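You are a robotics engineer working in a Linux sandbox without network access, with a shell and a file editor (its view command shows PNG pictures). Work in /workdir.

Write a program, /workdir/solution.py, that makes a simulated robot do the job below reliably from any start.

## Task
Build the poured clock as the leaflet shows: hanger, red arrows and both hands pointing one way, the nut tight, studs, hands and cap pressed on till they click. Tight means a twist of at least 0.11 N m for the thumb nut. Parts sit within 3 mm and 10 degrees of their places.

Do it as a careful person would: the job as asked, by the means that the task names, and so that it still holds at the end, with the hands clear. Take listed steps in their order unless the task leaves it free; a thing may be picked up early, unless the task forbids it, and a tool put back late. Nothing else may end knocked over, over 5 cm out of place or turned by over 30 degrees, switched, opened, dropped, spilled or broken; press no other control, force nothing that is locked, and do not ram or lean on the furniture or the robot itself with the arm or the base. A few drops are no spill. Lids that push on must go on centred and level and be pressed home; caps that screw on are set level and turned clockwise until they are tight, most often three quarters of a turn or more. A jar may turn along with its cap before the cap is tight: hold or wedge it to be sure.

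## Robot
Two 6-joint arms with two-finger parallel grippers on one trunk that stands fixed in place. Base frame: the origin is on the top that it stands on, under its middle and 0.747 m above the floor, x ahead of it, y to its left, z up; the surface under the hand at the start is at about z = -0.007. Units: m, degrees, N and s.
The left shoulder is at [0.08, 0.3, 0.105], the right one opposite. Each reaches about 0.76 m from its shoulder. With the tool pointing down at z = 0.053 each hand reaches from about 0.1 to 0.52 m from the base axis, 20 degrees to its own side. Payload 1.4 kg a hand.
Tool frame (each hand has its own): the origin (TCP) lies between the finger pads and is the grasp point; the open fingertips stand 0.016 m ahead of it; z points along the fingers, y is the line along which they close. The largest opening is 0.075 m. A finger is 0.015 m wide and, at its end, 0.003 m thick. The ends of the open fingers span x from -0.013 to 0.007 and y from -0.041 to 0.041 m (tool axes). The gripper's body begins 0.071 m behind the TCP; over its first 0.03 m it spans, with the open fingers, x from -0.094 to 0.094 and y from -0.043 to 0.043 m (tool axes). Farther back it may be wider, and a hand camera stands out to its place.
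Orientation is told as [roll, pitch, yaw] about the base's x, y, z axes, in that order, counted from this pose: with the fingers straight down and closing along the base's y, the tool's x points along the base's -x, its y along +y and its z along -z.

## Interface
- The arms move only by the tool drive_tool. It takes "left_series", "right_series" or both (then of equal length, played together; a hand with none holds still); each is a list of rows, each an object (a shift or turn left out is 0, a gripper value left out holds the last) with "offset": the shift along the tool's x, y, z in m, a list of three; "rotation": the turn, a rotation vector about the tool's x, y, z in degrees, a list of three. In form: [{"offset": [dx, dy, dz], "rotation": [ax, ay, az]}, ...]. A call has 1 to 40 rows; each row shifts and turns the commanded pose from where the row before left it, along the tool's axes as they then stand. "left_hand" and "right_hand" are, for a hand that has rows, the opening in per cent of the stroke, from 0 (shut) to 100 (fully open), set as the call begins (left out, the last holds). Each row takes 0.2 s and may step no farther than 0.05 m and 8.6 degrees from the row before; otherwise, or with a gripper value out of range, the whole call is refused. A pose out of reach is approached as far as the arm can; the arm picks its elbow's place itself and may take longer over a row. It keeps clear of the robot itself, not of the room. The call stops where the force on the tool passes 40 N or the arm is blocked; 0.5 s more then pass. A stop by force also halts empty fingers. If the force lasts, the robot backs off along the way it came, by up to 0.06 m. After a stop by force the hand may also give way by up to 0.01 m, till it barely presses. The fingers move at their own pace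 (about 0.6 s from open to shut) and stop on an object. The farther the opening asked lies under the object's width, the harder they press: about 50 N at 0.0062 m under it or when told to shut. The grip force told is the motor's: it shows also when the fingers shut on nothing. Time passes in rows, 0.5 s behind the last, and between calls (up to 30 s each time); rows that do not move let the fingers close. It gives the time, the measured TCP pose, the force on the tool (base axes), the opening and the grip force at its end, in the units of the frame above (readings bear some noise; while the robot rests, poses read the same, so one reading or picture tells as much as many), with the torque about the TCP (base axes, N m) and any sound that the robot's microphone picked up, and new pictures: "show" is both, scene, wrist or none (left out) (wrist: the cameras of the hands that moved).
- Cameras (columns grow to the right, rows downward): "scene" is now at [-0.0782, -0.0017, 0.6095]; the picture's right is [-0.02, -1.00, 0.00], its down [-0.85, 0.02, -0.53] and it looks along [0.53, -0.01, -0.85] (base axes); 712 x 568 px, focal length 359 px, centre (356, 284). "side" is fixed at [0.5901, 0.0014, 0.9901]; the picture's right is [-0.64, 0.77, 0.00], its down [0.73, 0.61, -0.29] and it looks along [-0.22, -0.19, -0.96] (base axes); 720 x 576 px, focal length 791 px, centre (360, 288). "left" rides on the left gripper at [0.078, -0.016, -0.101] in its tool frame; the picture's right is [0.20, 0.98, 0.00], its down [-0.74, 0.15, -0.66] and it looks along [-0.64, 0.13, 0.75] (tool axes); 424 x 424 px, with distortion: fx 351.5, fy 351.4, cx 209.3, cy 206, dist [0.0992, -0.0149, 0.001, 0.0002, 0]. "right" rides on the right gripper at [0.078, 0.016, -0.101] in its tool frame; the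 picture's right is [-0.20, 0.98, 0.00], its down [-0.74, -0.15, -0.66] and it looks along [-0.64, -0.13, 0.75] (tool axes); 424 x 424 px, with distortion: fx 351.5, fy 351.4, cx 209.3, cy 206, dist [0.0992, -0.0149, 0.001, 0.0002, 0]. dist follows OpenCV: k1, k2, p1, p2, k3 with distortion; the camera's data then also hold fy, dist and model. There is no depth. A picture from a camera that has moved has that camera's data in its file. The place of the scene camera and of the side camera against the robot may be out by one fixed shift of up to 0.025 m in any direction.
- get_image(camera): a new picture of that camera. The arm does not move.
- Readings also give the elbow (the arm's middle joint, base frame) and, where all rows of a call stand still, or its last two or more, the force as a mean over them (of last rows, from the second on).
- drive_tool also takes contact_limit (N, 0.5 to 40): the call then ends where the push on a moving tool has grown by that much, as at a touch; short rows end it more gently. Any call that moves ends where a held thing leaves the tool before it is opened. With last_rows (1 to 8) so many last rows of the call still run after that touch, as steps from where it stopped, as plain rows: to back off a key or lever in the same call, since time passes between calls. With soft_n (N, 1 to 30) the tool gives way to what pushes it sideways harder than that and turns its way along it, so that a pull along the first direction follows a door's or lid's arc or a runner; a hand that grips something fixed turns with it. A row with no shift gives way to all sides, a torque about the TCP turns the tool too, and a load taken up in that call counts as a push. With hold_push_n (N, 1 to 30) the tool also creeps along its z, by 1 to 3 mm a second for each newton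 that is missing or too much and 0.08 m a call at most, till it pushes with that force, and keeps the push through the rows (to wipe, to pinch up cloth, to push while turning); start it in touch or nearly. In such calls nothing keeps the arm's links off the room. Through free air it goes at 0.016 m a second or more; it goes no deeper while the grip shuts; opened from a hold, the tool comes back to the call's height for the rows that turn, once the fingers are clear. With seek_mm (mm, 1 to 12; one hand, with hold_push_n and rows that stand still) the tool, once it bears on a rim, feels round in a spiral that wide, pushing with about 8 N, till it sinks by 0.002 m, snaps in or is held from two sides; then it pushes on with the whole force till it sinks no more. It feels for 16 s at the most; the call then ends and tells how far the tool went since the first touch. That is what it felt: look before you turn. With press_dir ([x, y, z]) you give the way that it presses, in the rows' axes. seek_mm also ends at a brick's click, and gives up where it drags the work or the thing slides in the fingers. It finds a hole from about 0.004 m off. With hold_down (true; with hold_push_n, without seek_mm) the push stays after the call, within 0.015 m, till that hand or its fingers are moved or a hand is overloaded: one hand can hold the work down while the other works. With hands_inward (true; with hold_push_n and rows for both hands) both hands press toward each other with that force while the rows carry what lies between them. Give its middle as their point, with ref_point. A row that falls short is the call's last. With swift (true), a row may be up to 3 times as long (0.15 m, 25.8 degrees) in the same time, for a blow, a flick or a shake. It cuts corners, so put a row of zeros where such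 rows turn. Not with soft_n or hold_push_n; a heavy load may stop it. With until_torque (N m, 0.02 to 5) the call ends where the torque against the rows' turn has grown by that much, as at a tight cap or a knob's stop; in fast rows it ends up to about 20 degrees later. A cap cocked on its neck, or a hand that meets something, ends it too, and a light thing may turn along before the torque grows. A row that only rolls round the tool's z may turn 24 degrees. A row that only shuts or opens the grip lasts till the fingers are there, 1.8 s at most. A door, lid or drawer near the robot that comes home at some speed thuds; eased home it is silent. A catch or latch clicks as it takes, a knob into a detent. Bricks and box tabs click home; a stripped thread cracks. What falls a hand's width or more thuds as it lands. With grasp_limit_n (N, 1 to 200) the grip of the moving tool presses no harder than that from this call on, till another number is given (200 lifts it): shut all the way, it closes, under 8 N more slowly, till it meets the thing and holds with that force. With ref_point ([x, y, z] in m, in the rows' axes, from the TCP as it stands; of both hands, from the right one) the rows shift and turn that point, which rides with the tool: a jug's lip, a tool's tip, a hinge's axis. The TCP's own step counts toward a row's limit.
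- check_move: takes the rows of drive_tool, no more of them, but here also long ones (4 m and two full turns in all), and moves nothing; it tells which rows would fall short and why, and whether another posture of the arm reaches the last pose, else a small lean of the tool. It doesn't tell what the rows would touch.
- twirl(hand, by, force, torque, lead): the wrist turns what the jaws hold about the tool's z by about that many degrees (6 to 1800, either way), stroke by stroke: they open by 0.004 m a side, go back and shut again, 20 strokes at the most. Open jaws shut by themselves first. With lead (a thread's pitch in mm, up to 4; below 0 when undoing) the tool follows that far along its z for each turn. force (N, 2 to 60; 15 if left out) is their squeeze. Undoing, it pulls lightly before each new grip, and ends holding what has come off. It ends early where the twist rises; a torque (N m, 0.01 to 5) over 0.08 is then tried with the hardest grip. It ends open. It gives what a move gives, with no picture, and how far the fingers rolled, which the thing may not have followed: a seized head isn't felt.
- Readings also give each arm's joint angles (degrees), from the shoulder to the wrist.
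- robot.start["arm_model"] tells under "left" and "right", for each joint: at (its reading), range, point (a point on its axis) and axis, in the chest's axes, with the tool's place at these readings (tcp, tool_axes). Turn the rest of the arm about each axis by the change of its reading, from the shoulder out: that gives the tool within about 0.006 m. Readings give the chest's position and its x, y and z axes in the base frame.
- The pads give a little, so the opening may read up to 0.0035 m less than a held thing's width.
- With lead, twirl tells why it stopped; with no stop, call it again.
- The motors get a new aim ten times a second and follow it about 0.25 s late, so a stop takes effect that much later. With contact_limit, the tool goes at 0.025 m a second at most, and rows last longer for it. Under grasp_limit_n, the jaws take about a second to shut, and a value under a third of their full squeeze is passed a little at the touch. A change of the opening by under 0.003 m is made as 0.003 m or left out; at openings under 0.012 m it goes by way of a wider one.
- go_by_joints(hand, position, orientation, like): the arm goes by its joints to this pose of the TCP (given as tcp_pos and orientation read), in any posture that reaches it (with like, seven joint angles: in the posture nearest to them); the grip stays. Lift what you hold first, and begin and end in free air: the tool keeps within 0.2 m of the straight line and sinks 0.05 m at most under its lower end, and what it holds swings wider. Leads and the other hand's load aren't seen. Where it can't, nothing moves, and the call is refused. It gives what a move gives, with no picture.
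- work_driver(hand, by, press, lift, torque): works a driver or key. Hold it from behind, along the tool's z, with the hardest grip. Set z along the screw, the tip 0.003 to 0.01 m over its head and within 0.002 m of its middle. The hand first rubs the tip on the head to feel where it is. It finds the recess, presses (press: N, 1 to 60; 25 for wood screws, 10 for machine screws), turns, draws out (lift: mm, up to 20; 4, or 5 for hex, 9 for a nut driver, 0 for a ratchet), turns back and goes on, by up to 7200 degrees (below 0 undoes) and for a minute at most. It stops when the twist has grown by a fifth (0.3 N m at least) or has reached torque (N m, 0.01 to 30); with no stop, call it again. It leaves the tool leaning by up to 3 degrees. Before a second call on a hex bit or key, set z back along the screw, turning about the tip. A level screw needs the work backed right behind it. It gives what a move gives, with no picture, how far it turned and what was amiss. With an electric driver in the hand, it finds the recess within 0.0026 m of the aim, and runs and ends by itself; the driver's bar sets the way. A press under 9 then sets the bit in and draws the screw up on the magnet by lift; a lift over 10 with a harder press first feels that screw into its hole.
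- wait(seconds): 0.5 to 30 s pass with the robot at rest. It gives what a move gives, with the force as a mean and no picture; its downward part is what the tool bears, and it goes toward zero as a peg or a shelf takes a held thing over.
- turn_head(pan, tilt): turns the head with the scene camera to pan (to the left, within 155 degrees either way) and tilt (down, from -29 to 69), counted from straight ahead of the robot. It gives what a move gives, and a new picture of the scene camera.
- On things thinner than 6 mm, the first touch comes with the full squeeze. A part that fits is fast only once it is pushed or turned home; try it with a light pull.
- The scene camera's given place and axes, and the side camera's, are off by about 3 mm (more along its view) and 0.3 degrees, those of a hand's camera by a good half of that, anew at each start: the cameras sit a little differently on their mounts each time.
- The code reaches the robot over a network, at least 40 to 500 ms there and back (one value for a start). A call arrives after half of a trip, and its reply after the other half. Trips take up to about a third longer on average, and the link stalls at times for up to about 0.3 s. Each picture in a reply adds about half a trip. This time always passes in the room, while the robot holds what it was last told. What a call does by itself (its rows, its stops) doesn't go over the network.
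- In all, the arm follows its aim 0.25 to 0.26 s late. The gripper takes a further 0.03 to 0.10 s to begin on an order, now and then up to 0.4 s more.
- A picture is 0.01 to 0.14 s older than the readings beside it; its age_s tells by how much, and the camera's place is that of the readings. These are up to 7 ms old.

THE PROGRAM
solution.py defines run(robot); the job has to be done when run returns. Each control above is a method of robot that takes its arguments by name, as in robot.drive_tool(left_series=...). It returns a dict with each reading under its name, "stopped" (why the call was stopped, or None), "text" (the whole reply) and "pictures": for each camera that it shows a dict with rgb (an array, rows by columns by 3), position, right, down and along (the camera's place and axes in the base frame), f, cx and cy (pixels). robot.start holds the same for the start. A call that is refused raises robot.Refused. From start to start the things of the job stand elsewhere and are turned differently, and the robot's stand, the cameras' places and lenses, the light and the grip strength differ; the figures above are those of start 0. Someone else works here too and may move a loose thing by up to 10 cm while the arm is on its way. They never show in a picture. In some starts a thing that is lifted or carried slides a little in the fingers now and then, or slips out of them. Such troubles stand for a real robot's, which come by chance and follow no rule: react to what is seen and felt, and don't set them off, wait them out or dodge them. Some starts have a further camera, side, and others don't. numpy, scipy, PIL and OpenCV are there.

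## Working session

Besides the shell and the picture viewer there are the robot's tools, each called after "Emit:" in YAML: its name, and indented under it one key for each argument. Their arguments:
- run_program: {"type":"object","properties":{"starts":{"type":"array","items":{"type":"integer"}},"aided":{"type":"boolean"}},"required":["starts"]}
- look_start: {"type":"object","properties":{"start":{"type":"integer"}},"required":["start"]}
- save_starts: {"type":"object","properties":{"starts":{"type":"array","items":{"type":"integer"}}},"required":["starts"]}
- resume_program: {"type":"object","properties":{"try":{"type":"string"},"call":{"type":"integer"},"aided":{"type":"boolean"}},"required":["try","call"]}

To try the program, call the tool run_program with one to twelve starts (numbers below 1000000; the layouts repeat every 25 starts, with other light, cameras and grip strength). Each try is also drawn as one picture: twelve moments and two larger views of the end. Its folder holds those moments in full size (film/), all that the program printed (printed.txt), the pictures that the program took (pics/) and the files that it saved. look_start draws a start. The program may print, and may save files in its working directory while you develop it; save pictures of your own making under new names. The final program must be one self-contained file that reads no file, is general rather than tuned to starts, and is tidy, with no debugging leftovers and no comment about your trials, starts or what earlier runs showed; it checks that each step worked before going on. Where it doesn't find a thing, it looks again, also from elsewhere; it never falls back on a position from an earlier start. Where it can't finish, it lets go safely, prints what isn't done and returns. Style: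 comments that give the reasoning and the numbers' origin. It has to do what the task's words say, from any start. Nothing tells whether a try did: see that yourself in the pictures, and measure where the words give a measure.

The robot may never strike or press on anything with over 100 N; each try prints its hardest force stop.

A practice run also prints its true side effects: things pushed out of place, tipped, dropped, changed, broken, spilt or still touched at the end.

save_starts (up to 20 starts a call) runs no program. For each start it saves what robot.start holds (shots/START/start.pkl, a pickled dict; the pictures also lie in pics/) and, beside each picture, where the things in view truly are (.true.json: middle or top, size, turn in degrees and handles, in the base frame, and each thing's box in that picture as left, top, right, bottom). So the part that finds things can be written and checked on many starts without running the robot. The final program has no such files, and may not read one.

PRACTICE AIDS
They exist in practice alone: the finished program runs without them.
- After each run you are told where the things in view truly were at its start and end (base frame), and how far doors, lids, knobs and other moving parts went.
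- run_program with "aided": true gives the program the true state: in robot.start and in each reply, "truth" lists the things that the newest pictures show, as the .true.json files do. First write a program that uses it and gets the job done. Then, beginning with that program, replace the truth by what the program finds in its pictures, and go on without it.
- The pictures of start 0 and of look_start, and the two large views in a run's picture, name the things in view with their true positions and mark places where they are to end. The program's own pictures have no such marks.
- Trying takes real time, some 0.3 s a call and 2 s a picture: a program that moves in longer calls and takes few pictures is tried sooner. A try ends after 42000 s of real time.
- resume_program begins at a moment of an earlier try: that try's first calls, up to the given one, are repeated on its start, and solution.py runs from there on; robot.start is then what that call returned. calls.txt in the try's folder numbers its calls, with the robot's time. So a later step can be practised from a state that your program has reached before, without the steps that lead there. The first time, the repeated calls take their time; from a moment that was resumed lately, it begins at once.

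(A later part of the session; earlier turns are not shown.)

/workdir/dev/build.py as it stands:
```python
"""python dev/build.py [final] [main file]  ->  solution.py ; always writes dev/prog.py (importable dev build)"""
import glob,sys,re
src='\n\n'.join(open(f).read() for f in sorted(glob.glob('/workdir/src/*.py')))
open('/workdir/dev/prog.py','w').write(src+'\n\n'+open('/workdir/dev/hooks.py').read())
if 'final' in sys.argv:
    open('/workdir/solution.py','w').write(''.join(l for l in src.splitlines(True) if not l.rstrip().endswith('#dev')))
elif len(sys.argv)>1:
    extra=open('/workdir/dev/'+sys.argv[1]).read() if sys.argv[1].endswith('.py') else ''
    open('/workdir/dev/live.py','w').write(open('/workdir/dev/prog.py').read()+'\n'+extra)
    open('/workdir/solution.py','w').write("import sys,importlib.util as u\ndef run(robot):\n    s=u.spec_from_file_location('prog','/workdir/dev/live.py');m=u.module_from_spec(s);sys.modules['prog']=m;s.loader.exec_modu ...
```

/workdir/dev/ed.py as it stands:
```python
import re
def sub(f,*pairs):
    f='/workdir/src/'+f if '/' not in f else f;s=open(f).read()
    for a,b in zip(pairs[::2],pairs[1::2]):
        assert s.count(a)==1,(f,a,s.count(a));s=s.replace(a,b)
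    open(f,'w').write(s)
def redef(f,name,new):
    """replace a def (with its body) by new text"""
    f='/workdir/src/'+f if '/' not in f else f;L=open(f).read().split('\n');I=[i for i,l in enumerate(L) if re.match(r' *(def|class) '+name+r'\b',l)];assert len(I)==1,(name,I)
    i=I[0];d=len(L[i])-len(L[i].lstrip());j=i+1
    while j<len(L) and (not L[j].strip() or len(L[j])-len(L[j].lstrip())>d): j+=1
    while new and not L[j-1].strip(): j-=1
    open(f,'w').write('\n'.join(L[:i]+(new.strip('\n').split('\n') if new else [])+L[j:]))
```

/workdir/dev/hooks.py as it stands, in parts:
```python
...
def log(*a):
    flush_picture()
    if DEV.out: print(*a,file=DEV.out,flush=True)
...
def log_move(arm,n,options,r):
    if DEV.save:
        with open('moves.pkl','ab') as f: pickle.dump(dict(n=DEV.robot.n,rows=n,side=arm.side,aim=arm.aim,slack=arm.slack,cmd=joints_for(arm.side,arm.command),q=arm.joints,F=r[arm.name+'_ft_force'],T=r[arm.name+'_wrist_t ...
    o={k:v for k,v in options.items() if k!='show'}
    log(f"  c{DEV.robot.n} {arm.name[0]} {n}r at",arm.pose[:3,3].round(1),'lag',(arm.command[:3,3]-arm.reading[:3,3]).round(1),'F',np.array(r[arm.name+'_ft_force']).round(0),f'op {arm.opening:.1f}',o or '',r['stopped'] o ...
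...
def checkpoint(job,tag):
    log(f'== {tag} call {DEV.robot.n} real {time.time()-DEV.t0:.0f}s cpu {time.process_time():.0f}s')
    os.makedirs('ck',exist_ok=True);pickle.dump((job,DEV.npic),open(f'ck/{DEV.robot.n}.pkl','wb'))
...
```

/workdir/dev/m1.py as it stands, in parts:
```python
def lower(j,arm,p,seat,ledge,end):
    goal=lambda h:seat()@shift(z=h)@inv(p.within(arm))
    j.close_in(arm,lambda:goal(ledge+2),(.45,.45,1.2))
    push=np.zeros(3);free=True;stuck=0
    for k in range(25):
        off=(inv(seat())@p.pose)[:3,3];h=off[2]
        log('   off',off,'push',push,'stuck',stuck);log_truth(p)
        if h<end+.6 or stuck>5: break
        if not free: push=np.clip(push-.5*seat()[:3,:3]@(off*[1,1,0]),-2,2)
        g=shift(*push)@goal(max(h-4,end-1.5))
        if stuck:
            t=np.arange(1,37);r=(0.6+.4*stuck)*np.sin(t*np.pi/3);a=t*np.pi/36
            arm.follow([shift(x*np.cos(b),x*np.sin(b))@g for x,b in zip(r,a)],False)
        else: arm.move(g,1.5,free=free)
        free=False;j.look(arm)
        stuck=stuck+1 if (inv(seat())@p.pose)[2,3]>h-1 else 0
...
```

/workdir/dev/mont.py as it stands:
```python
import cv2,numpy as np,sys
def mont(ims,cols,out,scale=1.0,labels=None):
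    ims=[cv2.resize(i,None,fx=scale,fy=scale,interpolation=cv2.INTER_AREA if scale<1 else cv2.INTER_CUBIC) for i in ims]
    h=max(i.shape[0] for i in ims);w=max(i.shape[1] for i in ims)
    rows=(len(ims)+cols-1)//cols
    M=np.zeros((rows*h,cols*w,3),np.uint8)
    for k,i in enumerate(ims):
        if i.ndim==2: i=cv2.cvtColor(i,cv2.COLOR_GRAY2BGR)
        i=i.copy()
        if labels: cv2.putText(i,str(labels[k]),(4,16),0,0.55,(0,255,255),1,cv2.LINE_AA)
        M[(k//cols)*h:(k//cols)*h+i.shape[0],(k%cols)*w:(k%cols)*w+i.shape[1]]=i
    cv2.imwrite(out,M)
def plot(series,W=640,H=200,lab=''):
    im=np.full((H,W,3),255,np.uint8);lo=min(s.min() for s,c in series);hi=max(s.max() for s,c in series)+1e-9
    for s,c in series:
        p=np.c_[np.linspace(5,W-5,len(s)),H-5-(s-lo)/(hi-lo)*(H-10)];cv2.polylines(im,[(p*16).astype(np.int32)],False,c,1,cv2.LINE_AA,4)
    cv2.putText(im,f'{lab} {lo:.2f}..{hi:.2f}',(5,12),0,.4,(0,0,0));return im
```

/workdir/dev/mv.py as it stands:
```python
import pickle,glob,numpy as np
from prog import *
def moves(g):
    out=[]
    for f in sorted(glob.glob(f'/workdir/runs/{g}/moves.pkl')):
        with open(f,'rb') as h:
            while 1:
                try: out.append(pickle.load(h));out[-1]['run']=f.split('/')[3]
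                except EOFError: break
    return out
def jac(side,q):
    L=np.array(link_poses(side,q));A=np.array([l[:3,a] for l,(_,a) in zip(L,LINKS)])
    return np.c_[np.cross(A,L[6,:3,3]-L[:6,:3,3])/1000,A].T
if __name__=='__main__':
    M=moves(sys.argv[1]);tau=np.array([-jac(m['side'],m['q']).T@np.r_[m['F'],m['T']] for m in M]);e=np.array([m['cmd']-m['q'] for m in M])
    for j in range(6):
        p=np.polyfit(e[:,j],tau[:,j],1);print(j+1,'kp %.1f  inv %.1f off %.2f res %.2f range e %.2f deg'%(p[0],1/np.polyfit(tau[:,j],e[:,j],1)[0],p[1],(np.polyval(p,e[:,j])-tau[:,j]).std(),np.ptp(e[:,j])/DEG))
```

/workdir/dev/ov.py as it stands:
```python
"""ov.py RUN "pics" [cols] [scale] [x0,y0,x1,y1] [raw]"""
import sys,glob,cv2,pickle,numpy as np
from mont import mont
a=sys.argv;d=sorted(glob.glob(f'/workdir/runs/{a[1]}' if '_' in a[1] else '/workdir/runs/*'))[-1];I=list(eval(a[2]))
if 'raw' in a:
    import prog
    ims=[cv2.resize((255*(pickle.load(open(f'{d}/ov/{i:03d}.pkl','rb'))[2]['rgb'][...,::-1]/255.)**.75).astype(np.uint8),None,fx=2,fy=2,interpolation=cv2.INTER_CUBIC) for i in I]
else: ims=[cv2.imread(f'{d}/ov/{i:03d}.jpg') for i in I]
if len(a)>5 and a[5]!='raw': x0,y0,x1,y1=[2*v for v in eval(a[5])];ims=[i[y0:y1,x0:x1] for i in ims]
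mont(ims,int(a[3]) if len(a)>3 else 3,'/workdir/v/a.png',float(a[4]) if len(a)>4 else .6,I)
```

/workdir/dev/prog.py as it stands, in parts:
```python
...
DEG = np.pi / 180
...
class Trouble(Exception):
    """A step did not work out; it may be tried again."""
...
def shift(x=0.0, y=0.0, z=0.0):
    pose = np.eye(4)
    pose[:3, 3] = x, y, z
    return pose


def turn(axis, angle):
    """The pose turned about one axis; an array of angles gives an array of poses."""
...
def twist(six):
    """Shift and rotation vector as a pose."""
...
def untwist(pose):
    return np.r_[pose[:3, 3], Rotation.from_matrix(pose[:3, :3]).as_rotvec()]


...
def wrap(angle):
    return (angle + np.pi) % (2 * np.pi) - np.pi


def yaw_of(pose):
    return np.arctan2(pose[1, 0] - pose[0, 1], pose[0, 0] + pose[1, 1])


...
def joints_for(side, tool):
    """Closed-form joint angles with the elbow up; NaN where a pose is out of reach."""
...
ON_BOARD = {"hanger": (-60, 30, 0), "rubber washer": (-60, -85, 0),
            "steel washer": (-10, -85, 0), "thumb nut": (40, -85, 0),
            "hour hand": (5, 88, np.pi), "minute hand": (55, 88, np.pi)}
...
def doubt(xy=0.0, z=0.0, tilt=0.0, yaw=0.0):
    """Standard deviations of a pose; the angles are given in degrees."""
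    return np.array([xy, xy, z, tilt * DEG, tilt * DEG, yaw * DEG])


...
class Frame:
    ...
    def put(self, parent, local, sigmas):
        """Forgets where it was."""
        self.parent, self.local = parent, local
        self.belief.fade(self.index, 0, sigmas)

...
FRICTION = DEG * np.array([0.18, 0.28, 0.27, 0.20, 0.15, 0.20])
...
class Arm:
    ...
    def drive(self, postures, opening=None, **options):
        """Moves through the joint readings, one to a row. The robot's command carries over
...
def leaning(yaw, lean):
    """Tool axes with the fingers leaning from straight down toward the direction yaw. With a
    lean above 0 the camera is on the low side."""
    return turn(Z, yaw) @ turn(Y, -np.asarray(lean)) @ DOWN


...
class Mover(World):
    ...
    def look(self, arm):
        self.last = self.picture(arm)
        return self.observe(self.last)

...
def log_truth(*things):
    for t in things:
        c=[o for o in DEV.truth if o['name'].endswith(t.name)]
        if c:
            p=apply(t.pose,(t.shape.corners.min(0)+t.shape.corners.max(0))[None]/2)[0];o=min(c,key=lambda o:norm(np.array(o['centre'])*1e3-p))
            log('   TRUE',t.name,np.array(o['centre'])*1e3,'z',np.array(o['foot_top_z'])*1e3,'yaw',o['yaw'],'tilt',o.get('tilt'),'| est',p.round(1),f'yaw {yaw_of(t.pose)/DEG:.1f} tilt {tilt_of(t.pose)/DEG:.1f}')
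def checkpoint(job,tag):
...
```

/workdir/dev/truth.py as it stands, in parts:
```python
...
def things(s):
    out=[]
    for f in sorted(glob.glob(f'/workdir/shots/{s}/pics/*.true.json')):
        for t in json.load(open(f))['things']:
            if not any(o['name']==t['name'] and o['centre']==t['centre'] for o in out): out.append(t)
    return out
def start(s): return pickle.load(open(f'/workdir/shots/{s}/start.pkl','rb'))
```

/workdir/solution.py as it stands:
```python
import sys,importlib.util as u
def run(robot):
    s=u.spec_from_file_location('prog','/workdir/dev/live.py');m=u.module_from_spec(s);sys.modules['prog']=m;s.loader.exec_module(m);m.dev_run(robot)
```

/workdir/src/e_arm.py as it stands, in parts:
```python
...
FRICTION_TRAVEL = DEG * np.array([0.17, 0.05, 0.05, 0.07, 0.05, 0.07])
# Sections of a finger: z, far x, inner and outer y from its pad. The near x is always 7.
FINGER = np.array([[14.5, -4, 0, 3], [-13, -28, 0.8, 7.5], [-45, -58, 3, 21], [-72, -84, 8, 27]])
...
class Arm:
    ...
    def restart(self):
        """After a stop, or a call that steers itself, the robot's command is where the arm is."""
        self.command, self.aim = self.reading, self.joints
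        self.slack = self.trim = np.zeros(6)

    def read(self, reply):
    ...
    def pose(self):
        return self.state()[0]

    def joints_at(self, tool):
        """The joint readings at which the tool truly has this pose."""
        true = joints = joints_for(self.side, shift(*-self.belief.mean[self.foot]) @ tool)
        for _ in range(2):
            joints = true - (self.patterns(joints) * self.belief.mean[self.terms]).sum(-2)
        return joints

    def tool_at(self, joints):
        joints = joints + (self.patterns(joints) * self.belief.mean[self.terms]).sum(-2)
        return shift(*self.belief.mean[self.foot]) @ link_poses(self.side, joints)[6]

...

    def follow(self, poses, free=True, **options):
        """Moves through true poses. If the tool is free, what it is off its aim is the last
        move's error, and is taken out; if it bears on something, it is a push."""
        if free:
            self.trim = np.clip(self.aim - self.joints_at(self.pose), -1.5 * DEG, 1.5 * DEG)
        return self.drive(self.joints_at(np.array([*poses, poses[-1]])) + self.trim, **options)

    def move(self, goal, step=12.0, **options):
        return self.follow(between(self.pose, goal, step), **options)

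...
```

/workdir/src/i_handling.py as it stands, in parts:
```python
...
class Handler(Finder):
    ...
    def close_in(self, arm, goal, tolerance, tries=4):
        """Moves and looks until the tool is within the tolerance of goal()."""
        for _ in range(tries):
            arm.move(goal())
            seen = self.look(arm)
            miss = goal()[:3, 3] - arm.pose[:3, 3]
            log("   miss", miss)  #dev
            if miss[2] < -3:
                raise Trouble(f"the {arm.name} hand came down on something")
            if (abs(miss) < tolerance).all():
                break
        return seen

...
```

```bash
cd /workdir/dev && cat > /tmp/e.py <<'E'
from ed import *
sub('i_handling.py','''        for _ in range(tries):
            arm.move(goal())''','''        for attempt in range(tries):
            arm.move(goal())''','if miss[2] < -3:','if miss[2] < -3 and attempt:')
sub('e_arm.py','''    def move(self, goal''','''    def steered(self, rows, **options):
        reply = self.robot.drive_tool(**{self.name + "_series": rows}, **options)
        self.read(reply)
        log_move(self, len(rows), options, reply)  #dev
        self.restart()
        return reply

    def move(self, goal''')
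sub('/workdir/dev/m1.py','''            t=np.arange(1,37);r=(0.6+.4*stuck)*np.sin(t*np.pi/3);a=t*np.pi/36
            arm.follow([shift(x*np.cos(b),x*np.sin(b))@g for x,b in zip(r,a)],False)''','''            checkpoint(j,'stuck');r=arm.steered([{}]*3,hold_push_n=5,seek_mm=2,press_dir=(-arm.pose[2,:3]).tolist());log(r['text'][:300]);push*=0''','stuck>5','stuck>2')
E
PYTHONPATH=. python /tmp/e.py; python build.py m1.py; echo "010_start7 83" > resume.txt
```

```text
(no output)
```

Emit:
resume_program:
  try: "010_start7"
  call: 83
  aided: true

```text
start 7: the program ran to its end; ended at 168 s after 8 calls; force stops 0; side effects: none; picture: runs/012_start7/film.png
truly, at the start (base frame, m): clock holder middle [0.336, 0.043, 0.012], turned 177.0 degrees; clock movement middle [0.144, 0.11, 0.024], turned -157.0 degrees; steel hanger middle [0.378, -0.145, 0.014], turned -87.0 degrees; rubber washer middle [0.24, -0.152, 0.015], turned -177.0 degrees; poured dial middle [0.278, 0.254, 0.033], turned -174.0 degrees; steel washer middle [0.242, -0.202, 0.015], turned -177.0 degrees; thumb nut middle [0.245, -0.252, 0.018], turned -177.0 degrees; hour stud middle [0.177, -0.104, 0.003], turned -33.0 degrees; hour stud middle [0.191, -0.219, 0.003], turned 3.0 degrees; hour stud middle [0.474, -0.099, 0.003], turned -26.0 degrees; hour stud middle [0.248, -0.332, 0.003], turned -30.0 degrees; hour hand middle [0.399, -0.209, 0.017], turned 93.0 degrees; minute hand middle [0.388, -0.259, 0.017], turned 93.0 degrees; red cap middle [0.144, -0.146, 0.002], turned -157.0 degrees; parts board middle [0.328, -0.208, 0.008], turned -87.0 degrees; leaflet middle [0.612, 0.135, 0.128], turned -92.0 degrees
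truly, at the end (base frame, m): clock holder middle [0.336, 0.043, 0.012], turned 177.0 degrees; clock movement middle [0.336, 0.056, 0.036], turned 177.0 degrees; steel hanger middle [0.378, -0.145, 0.014], turned -87.0 degrees; rubber washer middle [0.24, -0.152, 0.015], turned -177.0 degrees; poured dial middle [0.278, 0.254, 0.033], turned -174.0 degrees; steel washer middle [0.242, -0.202, 0.015], turned -177.0 degrees; thumb nut middle [0.245, -0.252, 0.018], turned -177.0 degrees; hour stud middle [0.177, -0.104, 0.003], turned -33.0 degrees; hour stud middle [0.191, -0.219, 0.003], turned 3.0 degrees; hour stud middle [0.474, -0.099, 0.003], turned -26.0 degrees; hour stud middle [0.248, -0.332, 0.003], turned -30.0 degrees; hour hand middle [0.399, -0.209, 0.017], turned 93.0 degrees; minute hand middle [0.388, -0.259, 0.017], turned 93.0 degrees; red cap middle [0.144, -0.146, 0.002], turned -157.0 degrees; parts board middle [0.328, -0.208, 0.008], turned -87.0 degrees; leaflet middle [0.612, 0.135, 0.128], turned -92.0 degrees
Traceback (most recent call last):
  File "/workdir/dev/live.py", line 1500, in dev_run
    try: main(DEV.robot,job)
         ~~~~^^^^^^^^^^^^^^^
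  File "/workdir/dev/live.py", line 1528, in main
    else: arm,grip=j.plan(p,H.pose@shift(z=z),ledges[0]+15);j.take(p,arm,grip);log_truth(p);checkpoint(j,'held '+name)
                                                            ~~~~~~^^^^^^^^^^^^
  File "/workdir/dev/live.py", line 1412, in take
    self.close_in(arm, lambda: part.pose @ grip, (1.2, 1.2, 0.7))
    ~~~~~~~~~~~~~^^^^^^^^^^^^^^^^^^^^^^^^^^^^^^^^^^^^^^^^^^^^^^^^
  File "/workdir/dev/live.py", line 1401, in close_in
    raise Trouble(f"the {arm.name} hand came down on something")
prog.Trouble: the left hand came down on something
```

```bash
cd /workdir && dev/L '012*' 'plan' 'Traceb' 190 | grep -v '^ p'
```

```text
plan hanger 0 13 0 2.099408529280231 [10 14] [15 10]
 c84 l 7r at [344.2 -146.2 56.7] lag [1.2 0 -0.6] F [-2 4 -0] op 45.0 
 c86 l 3r at [348.2 -144.7 34.9] lag [2.4 0.1 5.3] F [1 -2 1] op 33.0 
 c88 l 2r at [347.2 -145.7 31.3] lag [1.8 -0.8 1.8] F [1 -3 1] op 33.0 
 miss [-0.68 -0.47 -3.6 ]
 c90 l 2r at [348.1 -147.2 31.8] lag [-0.2 0.6 -5 ] F [-1 1 0] op 33.0 
 miss [-1.76 1.25 -4.48]
Traceback (most recent call last):
 File "/workdir/dev/live.py", line 1412, in take
 self.close_in(arm, lambda: part.pose @ grip, (1.2, 1.2, 0.7))
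 ~~~~~~~~~~~~~^^^^^^^^^^^^^^^^^^^^^^^^^^^^^^^^^^^^^^^^^^^^^^^^
 File "/workdir/dev/live.py", line 1401, in close_in
 raise Trouble(f"the {arm.name} hand came down on something")
prog.Trouble: the left hand came down on something

end 91 calls 45 pictures real 7s cpu 2s
```

```bash
cd /workdir/dev && ./L '012*' 'plan' 'Traceb' 190 | grep '^ p'; python -c "
from mv import *
M=moves('012*')
for m in M:
    print(m['n'],'aim',(m['aim']/DEG)[:4],'q',(m['q']/DEG)[:4],'e',((m['cmd']-m['q'])/DEG)[:4],'slack',m['slack'][:4],'trim',(m['trim']/DEG)[:4])
" | sed 's/  */ /g'; python ov.py . "[42,43,44,45]" 2 .6
```

```text
 p42: boar(137 0.82 0.9 m0.9) hang(134 0.93 0.2 m1.8) hour(88 0.85 0.4 m1.1) hold(49 0.73 0.7 m0.9) stud(28 0.93 0.7 m1.1)
 p43: boar(145 0.88 0.9 m1.3) hang(123 0.92 0.2 m1.4) hour(87 0.89 0.5 m1.4) hold!(45 0.62 0.7 m0.3)
 p44: boar(149 0.83 0.9 m0.9) hang(130 0.92 0.1 m0.2) hour(84 0.87 0.6 m1.3) hold!(45 0.67 0.5 m0.4)
 p45: boar(147 0.90 0.9 m0.8) hang(128 0.90 0.2 m0.5) hour(82 0.89 0.5 m2.0) hold!(43 0.65 0.7 m0.3)
84 aim [-61.02 58.43 32.28 74.52] q [-61.23 57.7 33.82 73.66] e [ 0.04 1.01 -1.81 1.07] slack [-1. 1. -1. 1.] trim [0. 0. 0. 0.]
86 aim [-60.72 57.39 38.55 69.19] q [-60.8 57.58 39.03 69. ] e [ 0.22 -0.47 -0.21 -0.01] slack [ 0.75 -1. 1. -1. ] trim [ 0.27 0.76 -1.5 0.75]
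88 aim [-60.7 55.96 42.83 65.6 ] q [-60.76 55.4 44. 65.08] e [ 0.21 0.28 -0.91 0.32] slack [ 0.84 -1. 1. -1. ] trim [ 0.27 -0.2 -0.58 0.11]
90 aim [-60.77 56.68 42.21 65.93] q [-60.8 56.4 41.99 66.16] e [ 0.12 0.57 -0.05 -0.03] slack [ 0.46 1. -1. 1. ] trim [ 0.2 0.54 -1.21 0.46]
```

View /workdir/v/a.png

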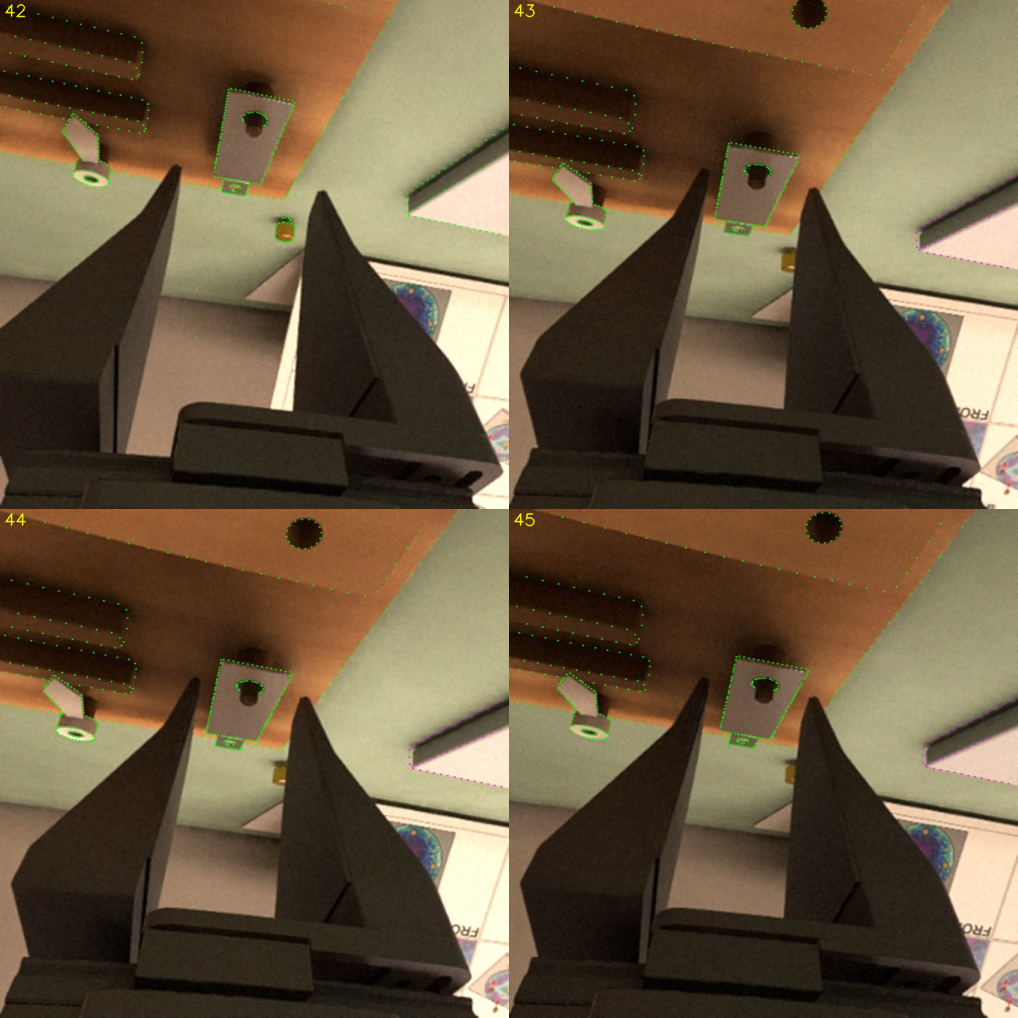

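```bash
cd /workdir/dev && cat > m2.py <<'E'
def main(robot,j):
    a=j.arms[0];yaw=-60*DEG;B=shift(60,300,0)@turn(Z,yaw);T=B@shift(520,0,110)@leaning(0,33*DEG)
    FRICTION[:]=0;a.drive(np.linspace(a.aim,joints_for(1,T),12))
    x=np.zeros(3)
    for d,n in [((0,0,0),1)]*6+[((0,0,0),10)]*3+[((-1,0,0),1)]*6+[((1,0,0),1)]*6+[((-.2,0,0),1)]*8+[((-5,0,0),2),((5,0,0),2)]*3+[((0,0,-2),2)]*6+[((0,0,2),2)]*6+[((0,0,-6),2),((0,0,6),2)]*3+[((0,0,-6),12),((0,0,6),12)]*2:
        a.drive([joints_for(1,shift(*B[:3,:3]@(x+np.array(d)*(k+1)/n))@T) for k in range(n)]);x=x+d
        log('S',d,n,B[:3,:3].T@(a.command[:3,3]-a.reading[:3,3]),((a.aim-a.joints)/DEG)[1:4],(a.joints/DEG)[1:4])
E
python build.py m2.py
```

```text
(no output)
```

Emit:
resume_program:
  try: "010_start7"
  call: 83
  aided: true

```text
start 7: the program ran to its end; ended at 236 s after 58 calls; force stops 0; side effects: none; picture: runs/013_start7/film.png
truly, at the start (base frame, m): clock holder middle [0.336, 0.043, 0.012], turned 177.0 degrees; clock movement middle [0.144, 0.11, 0.024], turned -157.0 degrees; steel hanger middle [0.378, -0.145, 0.014], turned -87.0 degrees; rubber washer middle [0.24, -0.152, 0.015], turned -177.0 degrees; poured dial middle [0.278, 0.254, 0.033], turned -174.0 degrees; steel washer middle [0.242, -0.202, 0.015], turned -177.0 degrees; thumb nut middle [0.245, -0.252, 0.018], turned -177.0 degrees; hour stud middle [0.177, -0.104, 0.003], turned -33.0 degrees; hour stud middle [0.191, -0.219, 0.003], turned 3.0 degrees; hour stud middle [0.474, -0.099, 0.003], turned -26.0 degrees; hour stud middle [0.248, -0.332, 0.003], turned -30.0 degrees; hour hand middle [0.399, -0.209, 0.017], turned 93.0 degrees; minute hand middle [0.388, -0.259, 0.017], turned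 93.0 degrees; red cap middle [0.144, -0.146, 0.002], turned -157.0 degrees; parts board middle [0.328, -0.208, 0.008], turned -87.0 degrees; leaflet middle [0.612, 0.135, 0.128], turned -92.0 degrees
truly, at the end (base frame, m): clock holder middle [0.336, 0.043, 0.012], turned 177.0 degrees; clock movement middle [0.336, 0.056, 0.036], turned 177.0 degrees; steel hanger middle [0.378, -0.145, 0.014], turned -87.0 degrees; rubber washer middle [0.24, -0.152, 0.015], turned -177.0 degrees; poured dial middle [0.278, 0.254, 0.033], turned -174.0 degrees; steel washer middle [0.242, -0.202, 0.015], turned -177.0 degrees; thumb nut middle [0.245, -0.252, 0.018], turned -177.0 degrees; hour stud middle [0.177, -0.104, 0.003], turned -33.0 degrees; hour stud middle [0.191, -0.219, 0.003], turned 3.0 degrees; hour stud middle [0.474, -0.099, 0.003], turned -26.0 degrees; hour stud middle [0.248, -0.332, 0.003], turned -30.0 degrees; hour hand middle [0.399, -0.209, 0.017], turned 93.0 degrees; minute hand middle [0.388, -0.259, 0.017], turned 93.0 degrees; red cap middle [0.144, -0.146, 0.002], turned -157.0 degrees; parts board middle [0.328, -0.208, 0.008], turned -87.0 degrees; leaflet middle [0.612, 0.135, 0.128], turned -92.0 degrees
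```

```bash
cd /workdir && dev/L '013*' 'c84' | grep '^S'
```

```text
S (0, 0, 0) 1 [2.15 -0.55 -1.7 ] [0.46 -0.32 -0.24] [35.32 64.61 47.17]
S (0, 0, 0) 1 [2.15 -0.55 -1.7 ] [0.46 -0.32 -0.24] [35.32 64.61 47.17]
S (0, 0, 0) 1 [2.15 -0.55 -1.7 ] [0.46 -0.32 -0.24] [35.32 64.61 47.17]
S (0, 0, 0) 1 [2.15 -0.55 -1.7 ] [0.46 -0.32 -0.24] [35.32 64.61 47.17]
S (0, 0, 0) 1 [2.15 -0.55 -1.7 ] [0.46 -0.32 -0.24] [35.32 64.61 47.17]
S (0, 0, 0) 1 [2.15 -0.55 -1.7 ] [0.46 -0.32 -0.24] [35.32 64.61 47.17]
S (0, 0, 0) 10 [2.15 -0.55 -1.7 ] [0.46 -0.32 -0.24] [35.32 64.61 47.17]
S (0, 0, 0) 10 [2.15 -0.55 -1.7 ] [0.46 -0.32 -0.24] [35.32 64.61 47.17]
S (0, 0, 0) 10 [2.15 -0.55 -1.7 ] [0.46 -0.32 -0.24] [35.32 64.61 47.17]
S (-1, 0, 0) 1 [0.38 -0.68 -1.9 ] [0.07 0.32 -0.39] [35.43 64.42 47.15]
S (-1, 0, 0) 1 [-0.6 -1.04 -2 ] [-0.2 0.78 -0.58] [35.43 64.41 47.17]
S (-1, 0, 0) 1 [-0.88 -0.99 -1.2 ] [-0.37 0.91 -0.63] [35.32 64.72 47.06]
S (-1, 0, 0) 1 [-0.56 -0.71 1.3 ] [-0.58 0.78 -0.6 ] [35.25 65.29 46.86]
S (-1, 0, 0) 1 [-0.46 -1 2.1 ] [-0.65 0.74 -0.59] [35.05 65.76 46.69]
S (-1, 0, 0) 1 [-0.29 -0.98 1.9 ] [-0.71 0.92 -0.81] [34.84 66.01 46.75]
S (1, 0, 0) 1 [1.29 -0.97 2.3 ] [-0.28 0.14 -0.46] [34.68 66.36 46.56]
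S (1, 0, 0) 1 [2.07 -0.96 2.1 ] [-0.07 -0.15 -0.38] [34.74 66.22 46.64]
S (1, 0, 0) 1 [2.93 -1 2.1 ] [0.17 -0.53 -0.24] [34.78 66.16 46.67]
S (1, 0, 0) 1 [1.1 -1.1 -1.6] [0.39 -0.3 0.01] [34.83 65.48 46.58]
S (1, 0, 0) 1 [0.23 -0.94 -2 ] [0.25 -0.03 -0.03] [35.25 64.76 46.79]
S (1, 0, 0) 1 [0.77 -1.14 -1.3 ] [0.3 -0.23 0.03] [35.48 64.52 46.9 ]
S (-0.2, 0, 0) 1 [0.62 -1.05 -1.4 ] [0.26 -0.14 -0.02] [35.47 64.52 46.92]
S (-0.2, 0, 0) 1 [0.42 -1.05 -1.5 ] [0.2 -0.02 -0.08] [35.47 64.49 46.94]
S (-0.2, 0, 0) 1 [0.22 -1.05 -1.4 ] [0.15 0.04 -0.09] [35.47 64.52 46.92]
S (-0.2, 0, 0) 1 [0.02 -1.05 -1.4 ] [0.09 0.13 -0.12] [35.47 64.52 46.92]
S (-0.2, 0, 0) 1 [-0.18 -1.05 -1.4 ] [0.04 0.22 -0.16] [35.47 64.52 46.92]
S (-0.2, 0, 0) 1 [-0.38 -1.05 -1.4 ] [-0.02 0.31 -0.19] [35.47 64.52 46.92]
S (-0.2, 0, 0) 1 [-0.57 -0.83 -1.5 ] [-0.07 0.42 -0.25] [35.46 64.5 46.94]
S (-0.2, 0, 0) 1 [-0.77 -0.83 -1.5 ] [-0.13 0.51 -0.28] [35.46 64.5 46.94]
S (-5, 0, 0) 2 [0.02 -1.4 2.9 ] [-0.61 0.53 -0.52] [34.58 66.66 46.37]
S (5, 0, 0) 2 [0.86 -2 -3 ] [0.52 -0.27 0.05] [34.81 65.27 46.61]
S (-5, 0, 0) 2 [0.89 -1.09 4 ] [-0.47 0.1 -0.32] [34.44 67.09 46.17]
S (5, 0, 0) 2 [0.83 -1.06 -3.9 ] [0.61 -0.24 0.03] [34.73 65.24 46.63]
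S (-5, 0, 0) 2 [-0.72 -1.08 2.2 ] [-0.71 0.82 -0.6 ] [34.68 66.37 46.45]
S (5, 0, 0) 2 [0.22 -0.71 -3 ] [0.46 -0.2 0.14] [34.88 65.21 46.51]
S (0, 0, -2) 2 [0.55 -0.55 -4 ] [0.42 0.12 -0.24] [34.88 65.39 46.43]
S (0, 0, -2) 2 [0.2 -1.15 -4.7 ] [0.21 0.66 -0.67] [35.07 65.35 46.38]
S (0, 0, -2) 2 [0.12 -0.88 -4.2 ] [0.21 0.55 -0.56] [35.05 65.94 45.8 ]
S (0, 0, -2) 2 [0.3 -0.98 -3.7 ] [0.26 0.34 -0.41] [34.98 66.64 45.19]
S (0, 0, -2) 2 [0.61 -1.04 -3.3 ] [0.25 0.31 -0.46] [34.98 67.14 44.78]
S (0, 0, -2) 2 [-0.62 -0.57 -4.7 ] [0.02 0.96 -0.78] [35.2 66.96 44.64]
S (0, 0, 2) 2 [-0.46 -0.89 -2.9 ] [0.07 0.47 -0.34] [35.16 66.98 44.66]
S (0, 0, 2) 2 [0.01 -0.47 -1.7 ] [0.1 0.19 -0.19] [35.14 66.79 44.97]
S (0, 0, 2) 2 [0.35 -0.89 -1.2 ] [0.19 -0.07 -0.02] [35.07 66.57 45.27]
S (0, 0, 2) 2 [0.4 -0.81 -0.5 ] [0.21 -0.27 0.15] [35.07 66.27 45.56]
S (0, 0, 2) 2 [0.43 -0.94 -0.8 ] [0.22 -0.21 0.09] [35.09 65.72 46.1 ]
S (0, 0, 2) 2 [0.61 -1.04 -1.1 ] [0.26 -0.21 0.05] [35.07 65.21 46.61]
S (0, 0, -6) 2 [0.04 -0.83 -3.3 ] [0.19 0.37 -0.36] [35.06 66.13 45.61]
S (0, 0, 6) 2 [0.56 -1.13 -0.5 ] [0.26 -0.34 0.18] [35.08 65.34 46.48]
S (0, 0, -6) 2 [1.16 -0.09 -0.5 ] [0.09 0.04 -0.33] [35.16 66.46 45.58]
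S (0, 0, 6) 2 [0.91 -0.52 -0 ] [0.25 -0.4 0.15] [35.08 65.41 46.51]
S (0, 0, -6) 2 [0.82 -0.47 -1.6 ] [0.21 0.03 -0.24] [35.05 66.47 45.49]
S (0, 0, 6) 2 [0.62 -0.82 -0.5 ] [0.28 -0.37 0.19] [35.06 65.37 46.47]
S (0, 0, -6) 12 [0.36 -0.67 -3.4 ] [0.17 0.46 -0.53] [35.09 66.03 45.78]
S (0, 0, 6) 12 [0.67 -0.73 -0.7 ] [0.29 -0.34 0.15] [35.05 65.34 46.51]
S (0, 0, -6) 12 [0.21 -0.93 -4.1 ] [0.12 0.7 -0.72] [35.14 65.79 45.97]
S (0, 0, 6) 12 [0.52 -0.99 0.2 ] [0.26 -0.5 0.34] [35.08 65.5 46.32]
```

```bash
cd /workdir/dev && cat > /tmp/e.py <<'E'
from ed import *
redef('e_arm.py','follow','''
    def follow(self, poses, free=True, **options):
        """Moves through true poses. If the tool is free, what it is off its aim is partly sag
        and partly chance, and most of it is trimmed away; else it is a push, and is not."""
        if free:
            error = untwist(inv(self.pose) @ self.tool_at(self.aim))
            self.trim = np.clip(0.3 * self.trim + 0.7 * error, -MOST_TRIM, MOST_TRIM)
        return self.drive(self.joints_at(np.array([*poses, poses[-1]]) @ twist(self.trim)), **options)
''')
sub('e_arm.py','# Sections of a finger','MOST_TRIM = doubt(7, 7, 2, 2)           # more than friction explains; it would press with 4 N\n# Sections of a finger')
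redef('i_handling.py','close_in','''
    def close_in(self, arm, goal, tolerance, tries=8):
        """Moves and looks until the tool is within the tolerance of goal(). The joints stick
        and slip, so each try is a new draw; the tolerance widens a little with each."""
        for attempt in range(tries):
            arm.move(goal())
            seen = self.look(arm)
            miss = goal()[:3, 3] - arm.pose[:3, 3]
            log("   miss", miss)  #dev
            if (abs(miss) < np.multiply(tolerance, 1 + 0.12 * attempt)).all():
                return seen
        if norm(miss) > 3.5:
            raise Trouble(f"the {arm.name} hand came up against something")
        return seen
''')
E
PYTHONPATH=. python /tmp/e.py; python build.py m1.py
```

```text
(no output)
```

Emit:
resume_program:
  try: "010_start7"
  call: 83
  aided: true

```text
start 7: the program ran to its end; ended at 254 s after 79 calls; force stops 0; side effects: none; picture: runs/014_start7/film.png
truly, at the start (base frame, m): clock holder middle [0.336, 0.043, 0.012], turned 177.0 degrees; clock movement middle [0.144, 0.11, 0.024], turned -157.0 degrees; steel hanger middle [0.378, -0.145, 0.014], turned -87.0 degrees; rubber washer middle [0.24, -0.152, 0.015], turned -177.0 degrees; poured dial middle [0.278, 0.254, 0.033], turned -174.0 degrees; steel washer middle [0.242, -0.202, 0.015], turned -177.0 degrees; thumb nut middle [0.245, -0.252, 0.018], turned -177.0 degrees; hour stud middle [0.177, -0.104, 0.003], turned -33.0 degrees; hour stud middle [0.191, -0.219, 0.003], turned 3.0 degrees; hour stud middle [0.474, -0.099, 0.003], turned -26.0 degrees; hour stud middle [0.248, -0.332, 0.003], turned -30.0 degrees; hour hand middle [0.399, -0.209, 0.017], turned 93.0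 degrees; minute hand middle [0.388, -0.259, 0.017], turned 93.0 degrees; red cap middle [0.144, -0.146, 0.002], turned -157.0 degrees; parts board middle [0.328, -0.208, 0.008], turned -87.0 degrees; leaflet middle [0.612, 0.135, 0.128], turned -92.0 degrees
truly, at the end (base frame, m): clock holder middle [0.336, 0.043, 0.012], turned 177.0 degrees; clock movement middle [0.336, 0.055, 0.036], turned 177.0 degrees; steel hanger middle [0.335, 0.031, 0.025], turned 177.0 degrees; rubber washer middle [0.336, 0.055, 0.027], turned -162.0 degrees; poured dial middle [0.278, 0.254, 0.033], turned -174.0 degrees; steel washer middle [0.242, -0.202, 0.015], turned -177.0 degrees; thumb nut middle [0.245, -0.252, 0.018], turned -177.0 degrees; hour stud middle [0.177, -0.104, 0.003], turned -33.0 degrees; hour stud middle [0.191, -0.219, 0.003], turned 3.0 degrees; hour stud middle [0.474, -0.099, 0.003], turned -26.0 degrees; hour stud middle [0.248, -0.332, 0.003], turned -30.0 degrees; hour hand middle [0.399, -0.209, 0.017], turned 93.0 degrees; minute hand middle [0.388, -0.259, 0.017], turned 93.0 degrees; red cap middle [0.144, -0.146, 0.002], turned -157.0 degrees; wooden puck middle [0.278, 0.254, 0.013], turned 146.0 degrees; leaflet middle [0.612, 0.135, 0.128], turned -92.0 degrees
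Traceback (most recent call last):
  File "/workdir/dev/live.py", line 1503, in dev_run
    try: main(DEV.robot,job)
         ~~~~^^^^^^^^^^^^^^^
  File "/workdir/dev/live.py", line 1531, in main
    else: arm,grip=j.plan(p,H.pose@shift(z=z),ledges[0]+15);j.take(p,arm,grip);log_truth(p);checkpoint(j,'held '+name)
                   ~~~~~~^^^^^^^^^^^^^^^^^^^^^^^^^^^^^^^^^^
  File "/workdir/dev/live.py", line 1392, in plan
    raise Trouble(f"no hand can bring the {part.name} to its place")
prog.Trouble: no hand can bring the dial to its place
```

```bash
cd /workdir && dev/L '014*' 'plan' 'Traceb' 250 | grep -v '^ p' | grep -v '^ c[0-9]* . [23]r'
```

```text
plan hanger 0 13 0 2.099408529280231 [10 14] [15 10]
 c84 l 7r at [344 -146.3 57.6] lag [1.4 0.1 -1.5] F [-2 4 -2] op 45.0 
 miss [-0.37 -0.88 -0.39]
 c91 l 7r at [348.8 -145 58.6] lag [0.9 0.3 -2.2] F [-1 2 -0] op 20.8 
 in hand [0.05 -0.51 -0.88 0.5 -0.22 -1.26]
 TRUE hanger [380 -145 45] z [44 45] yaw -88.0 tilt 0 | est [375.2 -144.2 44.4] yaw -87.9 tilt 0.5
== held hanger call 92 real 11s cpu 2s
 c93 l 16r at [332.9 59.5 96.5] lag [0.6 1 1.1] F [2 -2 1] op 20.8 
 miss [-0.11 -1 -1.7 ]
 miss [-0.22 -0.12 1.1 ]
 miss [0.42 -0.59 -0.09]
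 miss [-1.01 -0.8 1.36]
 miss [-1.24 0.45 -1.95]
 miss [0.55 -0.18 -0.3 ]
 off [0.58 -0.12 23.9 ] push [0 0 0] stuck 0
 TRUE hanger [335 32 49] z [48 50] yaw 177.0 tilt 1 | est [330.8 32.6 49.4] yaw 176.7 tilt 0.3
 c107 l 4r at [333 58.7 58.7] lag [-1.5 -0.2 -2.8] F [1 0 0] op 20.8 
 off [-0.48 0.46 19.47] push [0 0 0] stuck 0
 TRUE hanger [336 31 45] z [44 46] yaw 177.0 tilt 1 | est [331.8 31.9 44.9] yaw 176.7 tilt 0.3
 c109 l 4r at [332.6 59.2 55 ] lag [-1.4 -0.3 -3.7] F [-1 0 1] op 20.8 
 off [-0.01 0.29 15.96] push [-0.22 0.24 0 ] stuck 0
 TRUE hanger [335 31 41] z [40 42] yaw 177.0 tilt 1 | est [331.3 32.1 41.4] yaw 176.7 tilt 0.3
 c111 l 4r at [332.1 59.7 50.4] lag [-0.9 -0.6 -2.5] F [0 -0 -0] op 20.8 
 off [0.68 -0.22 11.27] push [-0.22 0.39 0 ] stuck 0
 TRUE hanger [335 32 37] z [36 38] yaw 177.0 tilt 1 | est [330.7 32.7 36.7] yaw 176.7 tilt 0.4
 c113 l 4r at [332.4 59.1 46.3] lag [-0.9 -0.1 -3.2] F [1 -0 0] op 20.8 
 off [0.14 0.26 7.27] push [0.11 0.26 0 ] stuck 0
 TRUE hanger [335 32 33] z [32 34] yaw 177.0 tilt 1 | est [331.2 32.2 32.7] yaw 176.8 tilt 0.4
 c115 l 4r at [332.1 59.3 42.4] lag [-0.4 0 -3 ] F [-1 -1 0] op 20.8 
 off [0.33 0.14 3.12] push [0.19 0.39 0 ] stuck 0
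 TRUE hanger [335 32 29] z [28 30] yaw 177.0 tilt 1 | est [331 32.4 28.6] yaw 176.8 tilt 0.4
 off [-0.36 0.59 2.33] push [0.36 0.45 0 ] stuck 1
 TRUE hanger [335 31 28] z [27 29] yaw 177.0 tilt 0 | est [331.6 31.9 27.8] yaw 176.7 tilt 0.2
 c120 l 8r at [331.7 56.7 95.8] lag [-0.2 -1.1 2.7] F [-0 0 -1] op 32.8 
 TRUE hanger [335 31 25] z [25 26] yaw 177.0 tilt 0 | est [331.9 31.5 25.4] yaw 177.0 tilt 0.4
== put hanger call 121 real 58s cpu 6s
plan rubber washer 1 9 4 0.8947877284433948 [181 405] [19 19]
 c122 l 14r at [262.4 304.8 395.8] lag [0.3 -1 0.2] F [-1 -2 -4] op 32.8 
 c123 r 12r at [235.7 -152.5 56.8] lag [-1.2 0.8 -1.3] F [0 -1 2] op 47.6 
 miss [-0.62 -1.03 -0.59]
 c130 r 7r at [234 -149 57.7] lag [0.9 0.5 2.3] F [-0 0 -2] op 23.2 
 in hand [0.6 -0.44 -0.05 -0.27 0.32 0.11]
 TRUE rubber washer [238 -151 45] z [43 46] yaw -177.0 tilt 1 | est [233.5 -150.4 45.4] yaw -87.3 tilt 0.7
== held rubber washer call 131 real 72s cpu 7s
 c132 r 8r at [332.1 56.4 98.1] lag [-0.7 2 -1.9] F [-2 -2 -1] op 23.2 
 miss [-0.23 -0.77 0.64]
 miss [0.64 -1.76 1.32]
 miss [1.09 -0.3 1.35]
 miss [-0.11 0.64 1.22]
 miss [0.31 -0.11 -1.53]
 off [-0.31 -0.19 23.92] push [0 0 0] stuck 0
 TRUE rubber washer [335 55 52] z [50 53] yaw -163.0 tilt 0 | est [332 56.4 52.5] yaw -73.4 tilt 0.8
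 c144 r 4r at [333.1 58.1 62.6] lag [1.7 -0.7 -1.6] F [-2 -2 -1] op 23.2 
 off [-0.58 1.86 22.21] push [0 0 0] stuck 0
 TRUE rubber washer [337 56 50] z [48 51] yaw -163.0 tilt 0 | est [333.9 57.3 50.8] yaw -73.5 tilt 0.6
 c146 r 5r at [332.6 56.3 58.5] lag [-0 -0.4 2.6] F [1 2 1] op 23.2 
 off [0.64 0.11 17.81] push [-0.81 -0.55 -0 ] stuck 0
 TRUE rubber washer [336 55 45] z [44 47] yaw -163.0 tilt 0 | est [332.6 55.6 46.5] yaw -73.4 tilt 0.3
 c148 r 4r at [331.7 56.8 54.2] lag [0.2 -0.4 0.8] F [1 2 0] op 23.2 
 off [0.79 -0.15 13.57] push [-0.95 -0.26 0 ] stuck 0
 TRUE rubber washer [336 54 41] z [40 43] yaw -163.0 tilt 0 | est [332.4 55.4 42.2] yaw -73.5 tilt 0.3
 c150 r 4r at [331.7 56.6 52.7] lag [0.3 -0.2 -4.2] F [0 0 1] op 23.2 
 off [0.77 -0.19 12.03] push [-0.99 0.14 0 ] stuck 0
 TRUE rubber washer [336 54 40] z [38 41] yaw -163.0 tilt 0 | est [332.3 55.4 40.6] yaw -73.5 tilt 0.4
 c152 r 4r at [332.1 56.2 50.4] lag [0 0.5 -3.2] F [-1 -2 -1] op 23.2 
 off [0.8 -0.37 9.42] push [-1.02 0.54 0.01] stuck 0
 TRUE rubber washer [336 54 37] z [35 39] yaw -163.0 tilt 0 | est [332.2 55.3 38 ] yaw -73.6 tilt 0.2
 c154 r 4r at [332.4 56.8 46.9] lag [-0.4 0.5 -2.6] F [3 3 2] op 23.2 
 off [0.4 0.07 5.78] push [-0.95 0.97 0.01] stuck 0
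 TRUE rubber washer [336 55 34] z [32 35] yaw -162.0 tilt 0 | est [332.5 55.9 34.3] yaw -73.5 tilt 0.1
 c156 r 4r at [333 57.4 43.5] lag [-1.2 0.1 -3.1] F [-0 0 1] op 23.2 
 off [-0.22 0.88 2.72] push [-1.05 1.16 0.01] stuck 0
 TRUE rubber washer [336 56 31] z [29 32] yaw -162.0 tilt 0 | est [333.1 56.7 31.3] yaw -73.5 tilt 0.3
 c158 r 4r at [333 57.6 43.2] lag [-1.5 -0.1 -3 ] F [1 2 2] op 23.2 
 off [-0.33 1 2.04] push [-1.44 0.92 0.01] stuck 1
 TRUE rubber washer [336 56 30] z [28 32] yaw -162.0 tilt 0 | est [333.1 56.8 30.6] yaw -73.4 tilt 0.5
 c161 r 8r at [333.2 56.4 99 ] lag [0.9 0 -1.3] F [-1 -2 -0] op 35.2 
 TRUE rubber washer [336 55 27] z [26 29] yaw -162.0 tilt 0 | est [332.7 56.1 28.5] yaw -73.4 tilt 0.3
== put rubber washer call 162 real 121s cpu 11s
plan dial 0 0 0 inf [0 5] [2 1]
Traceback (most recent call last):
 File "/workdir/dev/live.py", line 1392, in plan
 raise Trouble(f"no hand can bring the {part.name} to its place")
prog.Trouble: no hand can bring the dial to its place

end 162 calls 78 pictures real 121s cpu 11s
```

```bash
cd /workdir/dev && cat truth.py; cat > off.py <<'E'
"""offline world from the true places"""
from prog import *
from truth import things,start
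class Fake:
    def __init__(s,n): s.start=start(n);s.Refused=Exception
def world(n,cls=None):
    j=(cls or globals().get('Job',Handler))(Fake(n));T=things(n);z=[t for t in T if 'holder' in t['name']][0]['foot_top_z'][0]*1e3
    j.table.local=shift(z=z);studs=list(j.studs)
    for t in T:
        for k,th in list(j.kit.items())+[('stud',None)]:
            if t['name'].endswith(k) and k not in ON_BOARD and k!='puck':
                th=th or studs.pop(0);yaw=t['yaw']*DEG;c=(th.shape.corners.min(0)+th.shape.corners.max(0))/2
                if k=='board':
                    h=[u for u in T if 'hanger' in u['name']]
                    if h: yaw=h[0]['yaw']*DEG
                th.put(j.table,shift(t['centre'][0]*1e3,t['centre'][1]*1e3,t['foot_top_z'][0]*1e3-z)@turn(Z,yaw)@shift(-c[0],-c[1]),doubt())
    return j
E
python - <<'E'
from off import *
for n in range(26):
    j=world(n);K=j.kit;H=K['holder'].pose
    d=lambda t:'%3.0f/%3.0f'%tuple(norm(t.pose[:2,3]-[60,300*s]) for s in(1,-1))
    print(n,'hold',d(K['holder']),'%4.0f'%(yaw_of(H)/DEG),'dial',d(K['dial']),'%4.0f'%(wrap(yaw_of(K['dial'].pose)-yaw_of(H))/DEG),'mov',d(K['movement']),'%4.0f'%(wrap(yaw_of(K['movement'].pose)-yaw_of(H))/DEG),'board',d(K['board']),'%4.0f'%(wrap(yaw_of(K['board'].pose)-yaw_of(H))/DEG),[t.name for t in j.things if not t.parent])
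E
```

```text
import json,glob,pickle,numpy as np
def things(s):
    out=[]
    for f in sorted(glob.glob(f'/workdir/shots/{s}/pics/*.true.json')):
        for t in json.load(open(f))['things']:
            if not any(o['name']==t['name'] and o['centre']==t['centre'] for o in out): out.append(t)
    return out
def start(s): return pickle.load(open(f'/workdir/shots/{s}/start.pkl','rb'))
0 hold 423/427  -53 dial 387/289  -63 mov 558/275    0 board 718/519    5 []
1 hold 322/492  -28 dial 212/715  -88 mov 223/397   70 board 486/221  -52 []
2 hold 388/595 -171 dial 318/732   44 mov 175/474  124 board 536/404   92 ['leaflet']
3 hold 577/264  -42 dial 340/327  -27 mov 412/193 -164 board 760/484  -10 ['cap']
4 hold 685/492 -141 dial 426/337   69 mov 841/392   32 board 306/306  141 ['board']
5 hold 389/455   71 dial 296/688  117 mov 257/365 -142 board 574/283 -151 ['leaflet']
6 hold 600/313 -104 dial 407/528  -47 mov 417/211  -61 board 809/303   18 ['leaflet']
7 hold 369/450  177 dial 223/595    9 mov 208/419   26 board 574/283   96 []
8 hold 397/532  176 dial 391/765   72 mov 224/485 -128 board 594/393   93 []
9 hold 357/554  -81 dial 230/419   71 mov 429/416  112 board 617/732   86 []
10 hold 420/492  110 dial 369/711   84 mov 216/692 -144 board 596/323  158 ['cap', 'stud']
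11 hold 351/560   -8 dial 291/715 -144 mov 188/513   91 board 542/379  -86 []
12 hold 452/462   80 dial 418/730  156 mov 263/564   54 board 593/278 -167 ['leaflet']
13 hold 379/431   77 dial 353/654  120 mov 293/313  163 board 567/290 -170 ['leaflet']
14 hold 292/455   23 dial 203/647  167 mov 234/372   95 board 532/259 -117 ['leaflet']
15 hold 606/408 -131 dial 346/376   67 mov 597/260   -5 board 857/564   93 ['stud']
16 hold 357/534  -84 dial 288/708  -56 mov 285/422   92 board 637/429    2 []
17 hold 468/591  -77 dial 292/411   40 mov 584/530  153 board 306/306   77 ['board', 'cap', 'stud']
18 hold 440/549   10 dial 334/728 -156 mov 105/592  -90 board 574/347 -116 ['leaflet']
19 hold 343/472   91 dial 220/638  159 mov 244/368  -54 board 558/283 -171 ['leaflet']
20 hold 678/434  -40 dial 412/358  -32 mov 502/138 -158 board 306/306   40 ['board']
21 hold 256/496  117 dial 303/701   71 mov 456/202  -58 board 561/332  153 []
22 hold 635/359  -53 dial 407/267  -18 mov 594/196   85 board 904/467   25 ['leaflet']
23 hold 253/428  126 dial 364/604   81 mov 525/183 -164 board 709/280  142 ['stud', 'stud']
24 hold 347/449  -89 dial 295/652  -50 mov 286/360  -10 board 508/220   -8 ['stud']
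25 hold 350/492  -98 dial 197/485  -63 mov 330/313    0 board 573/307    5 ['leaflet']
```

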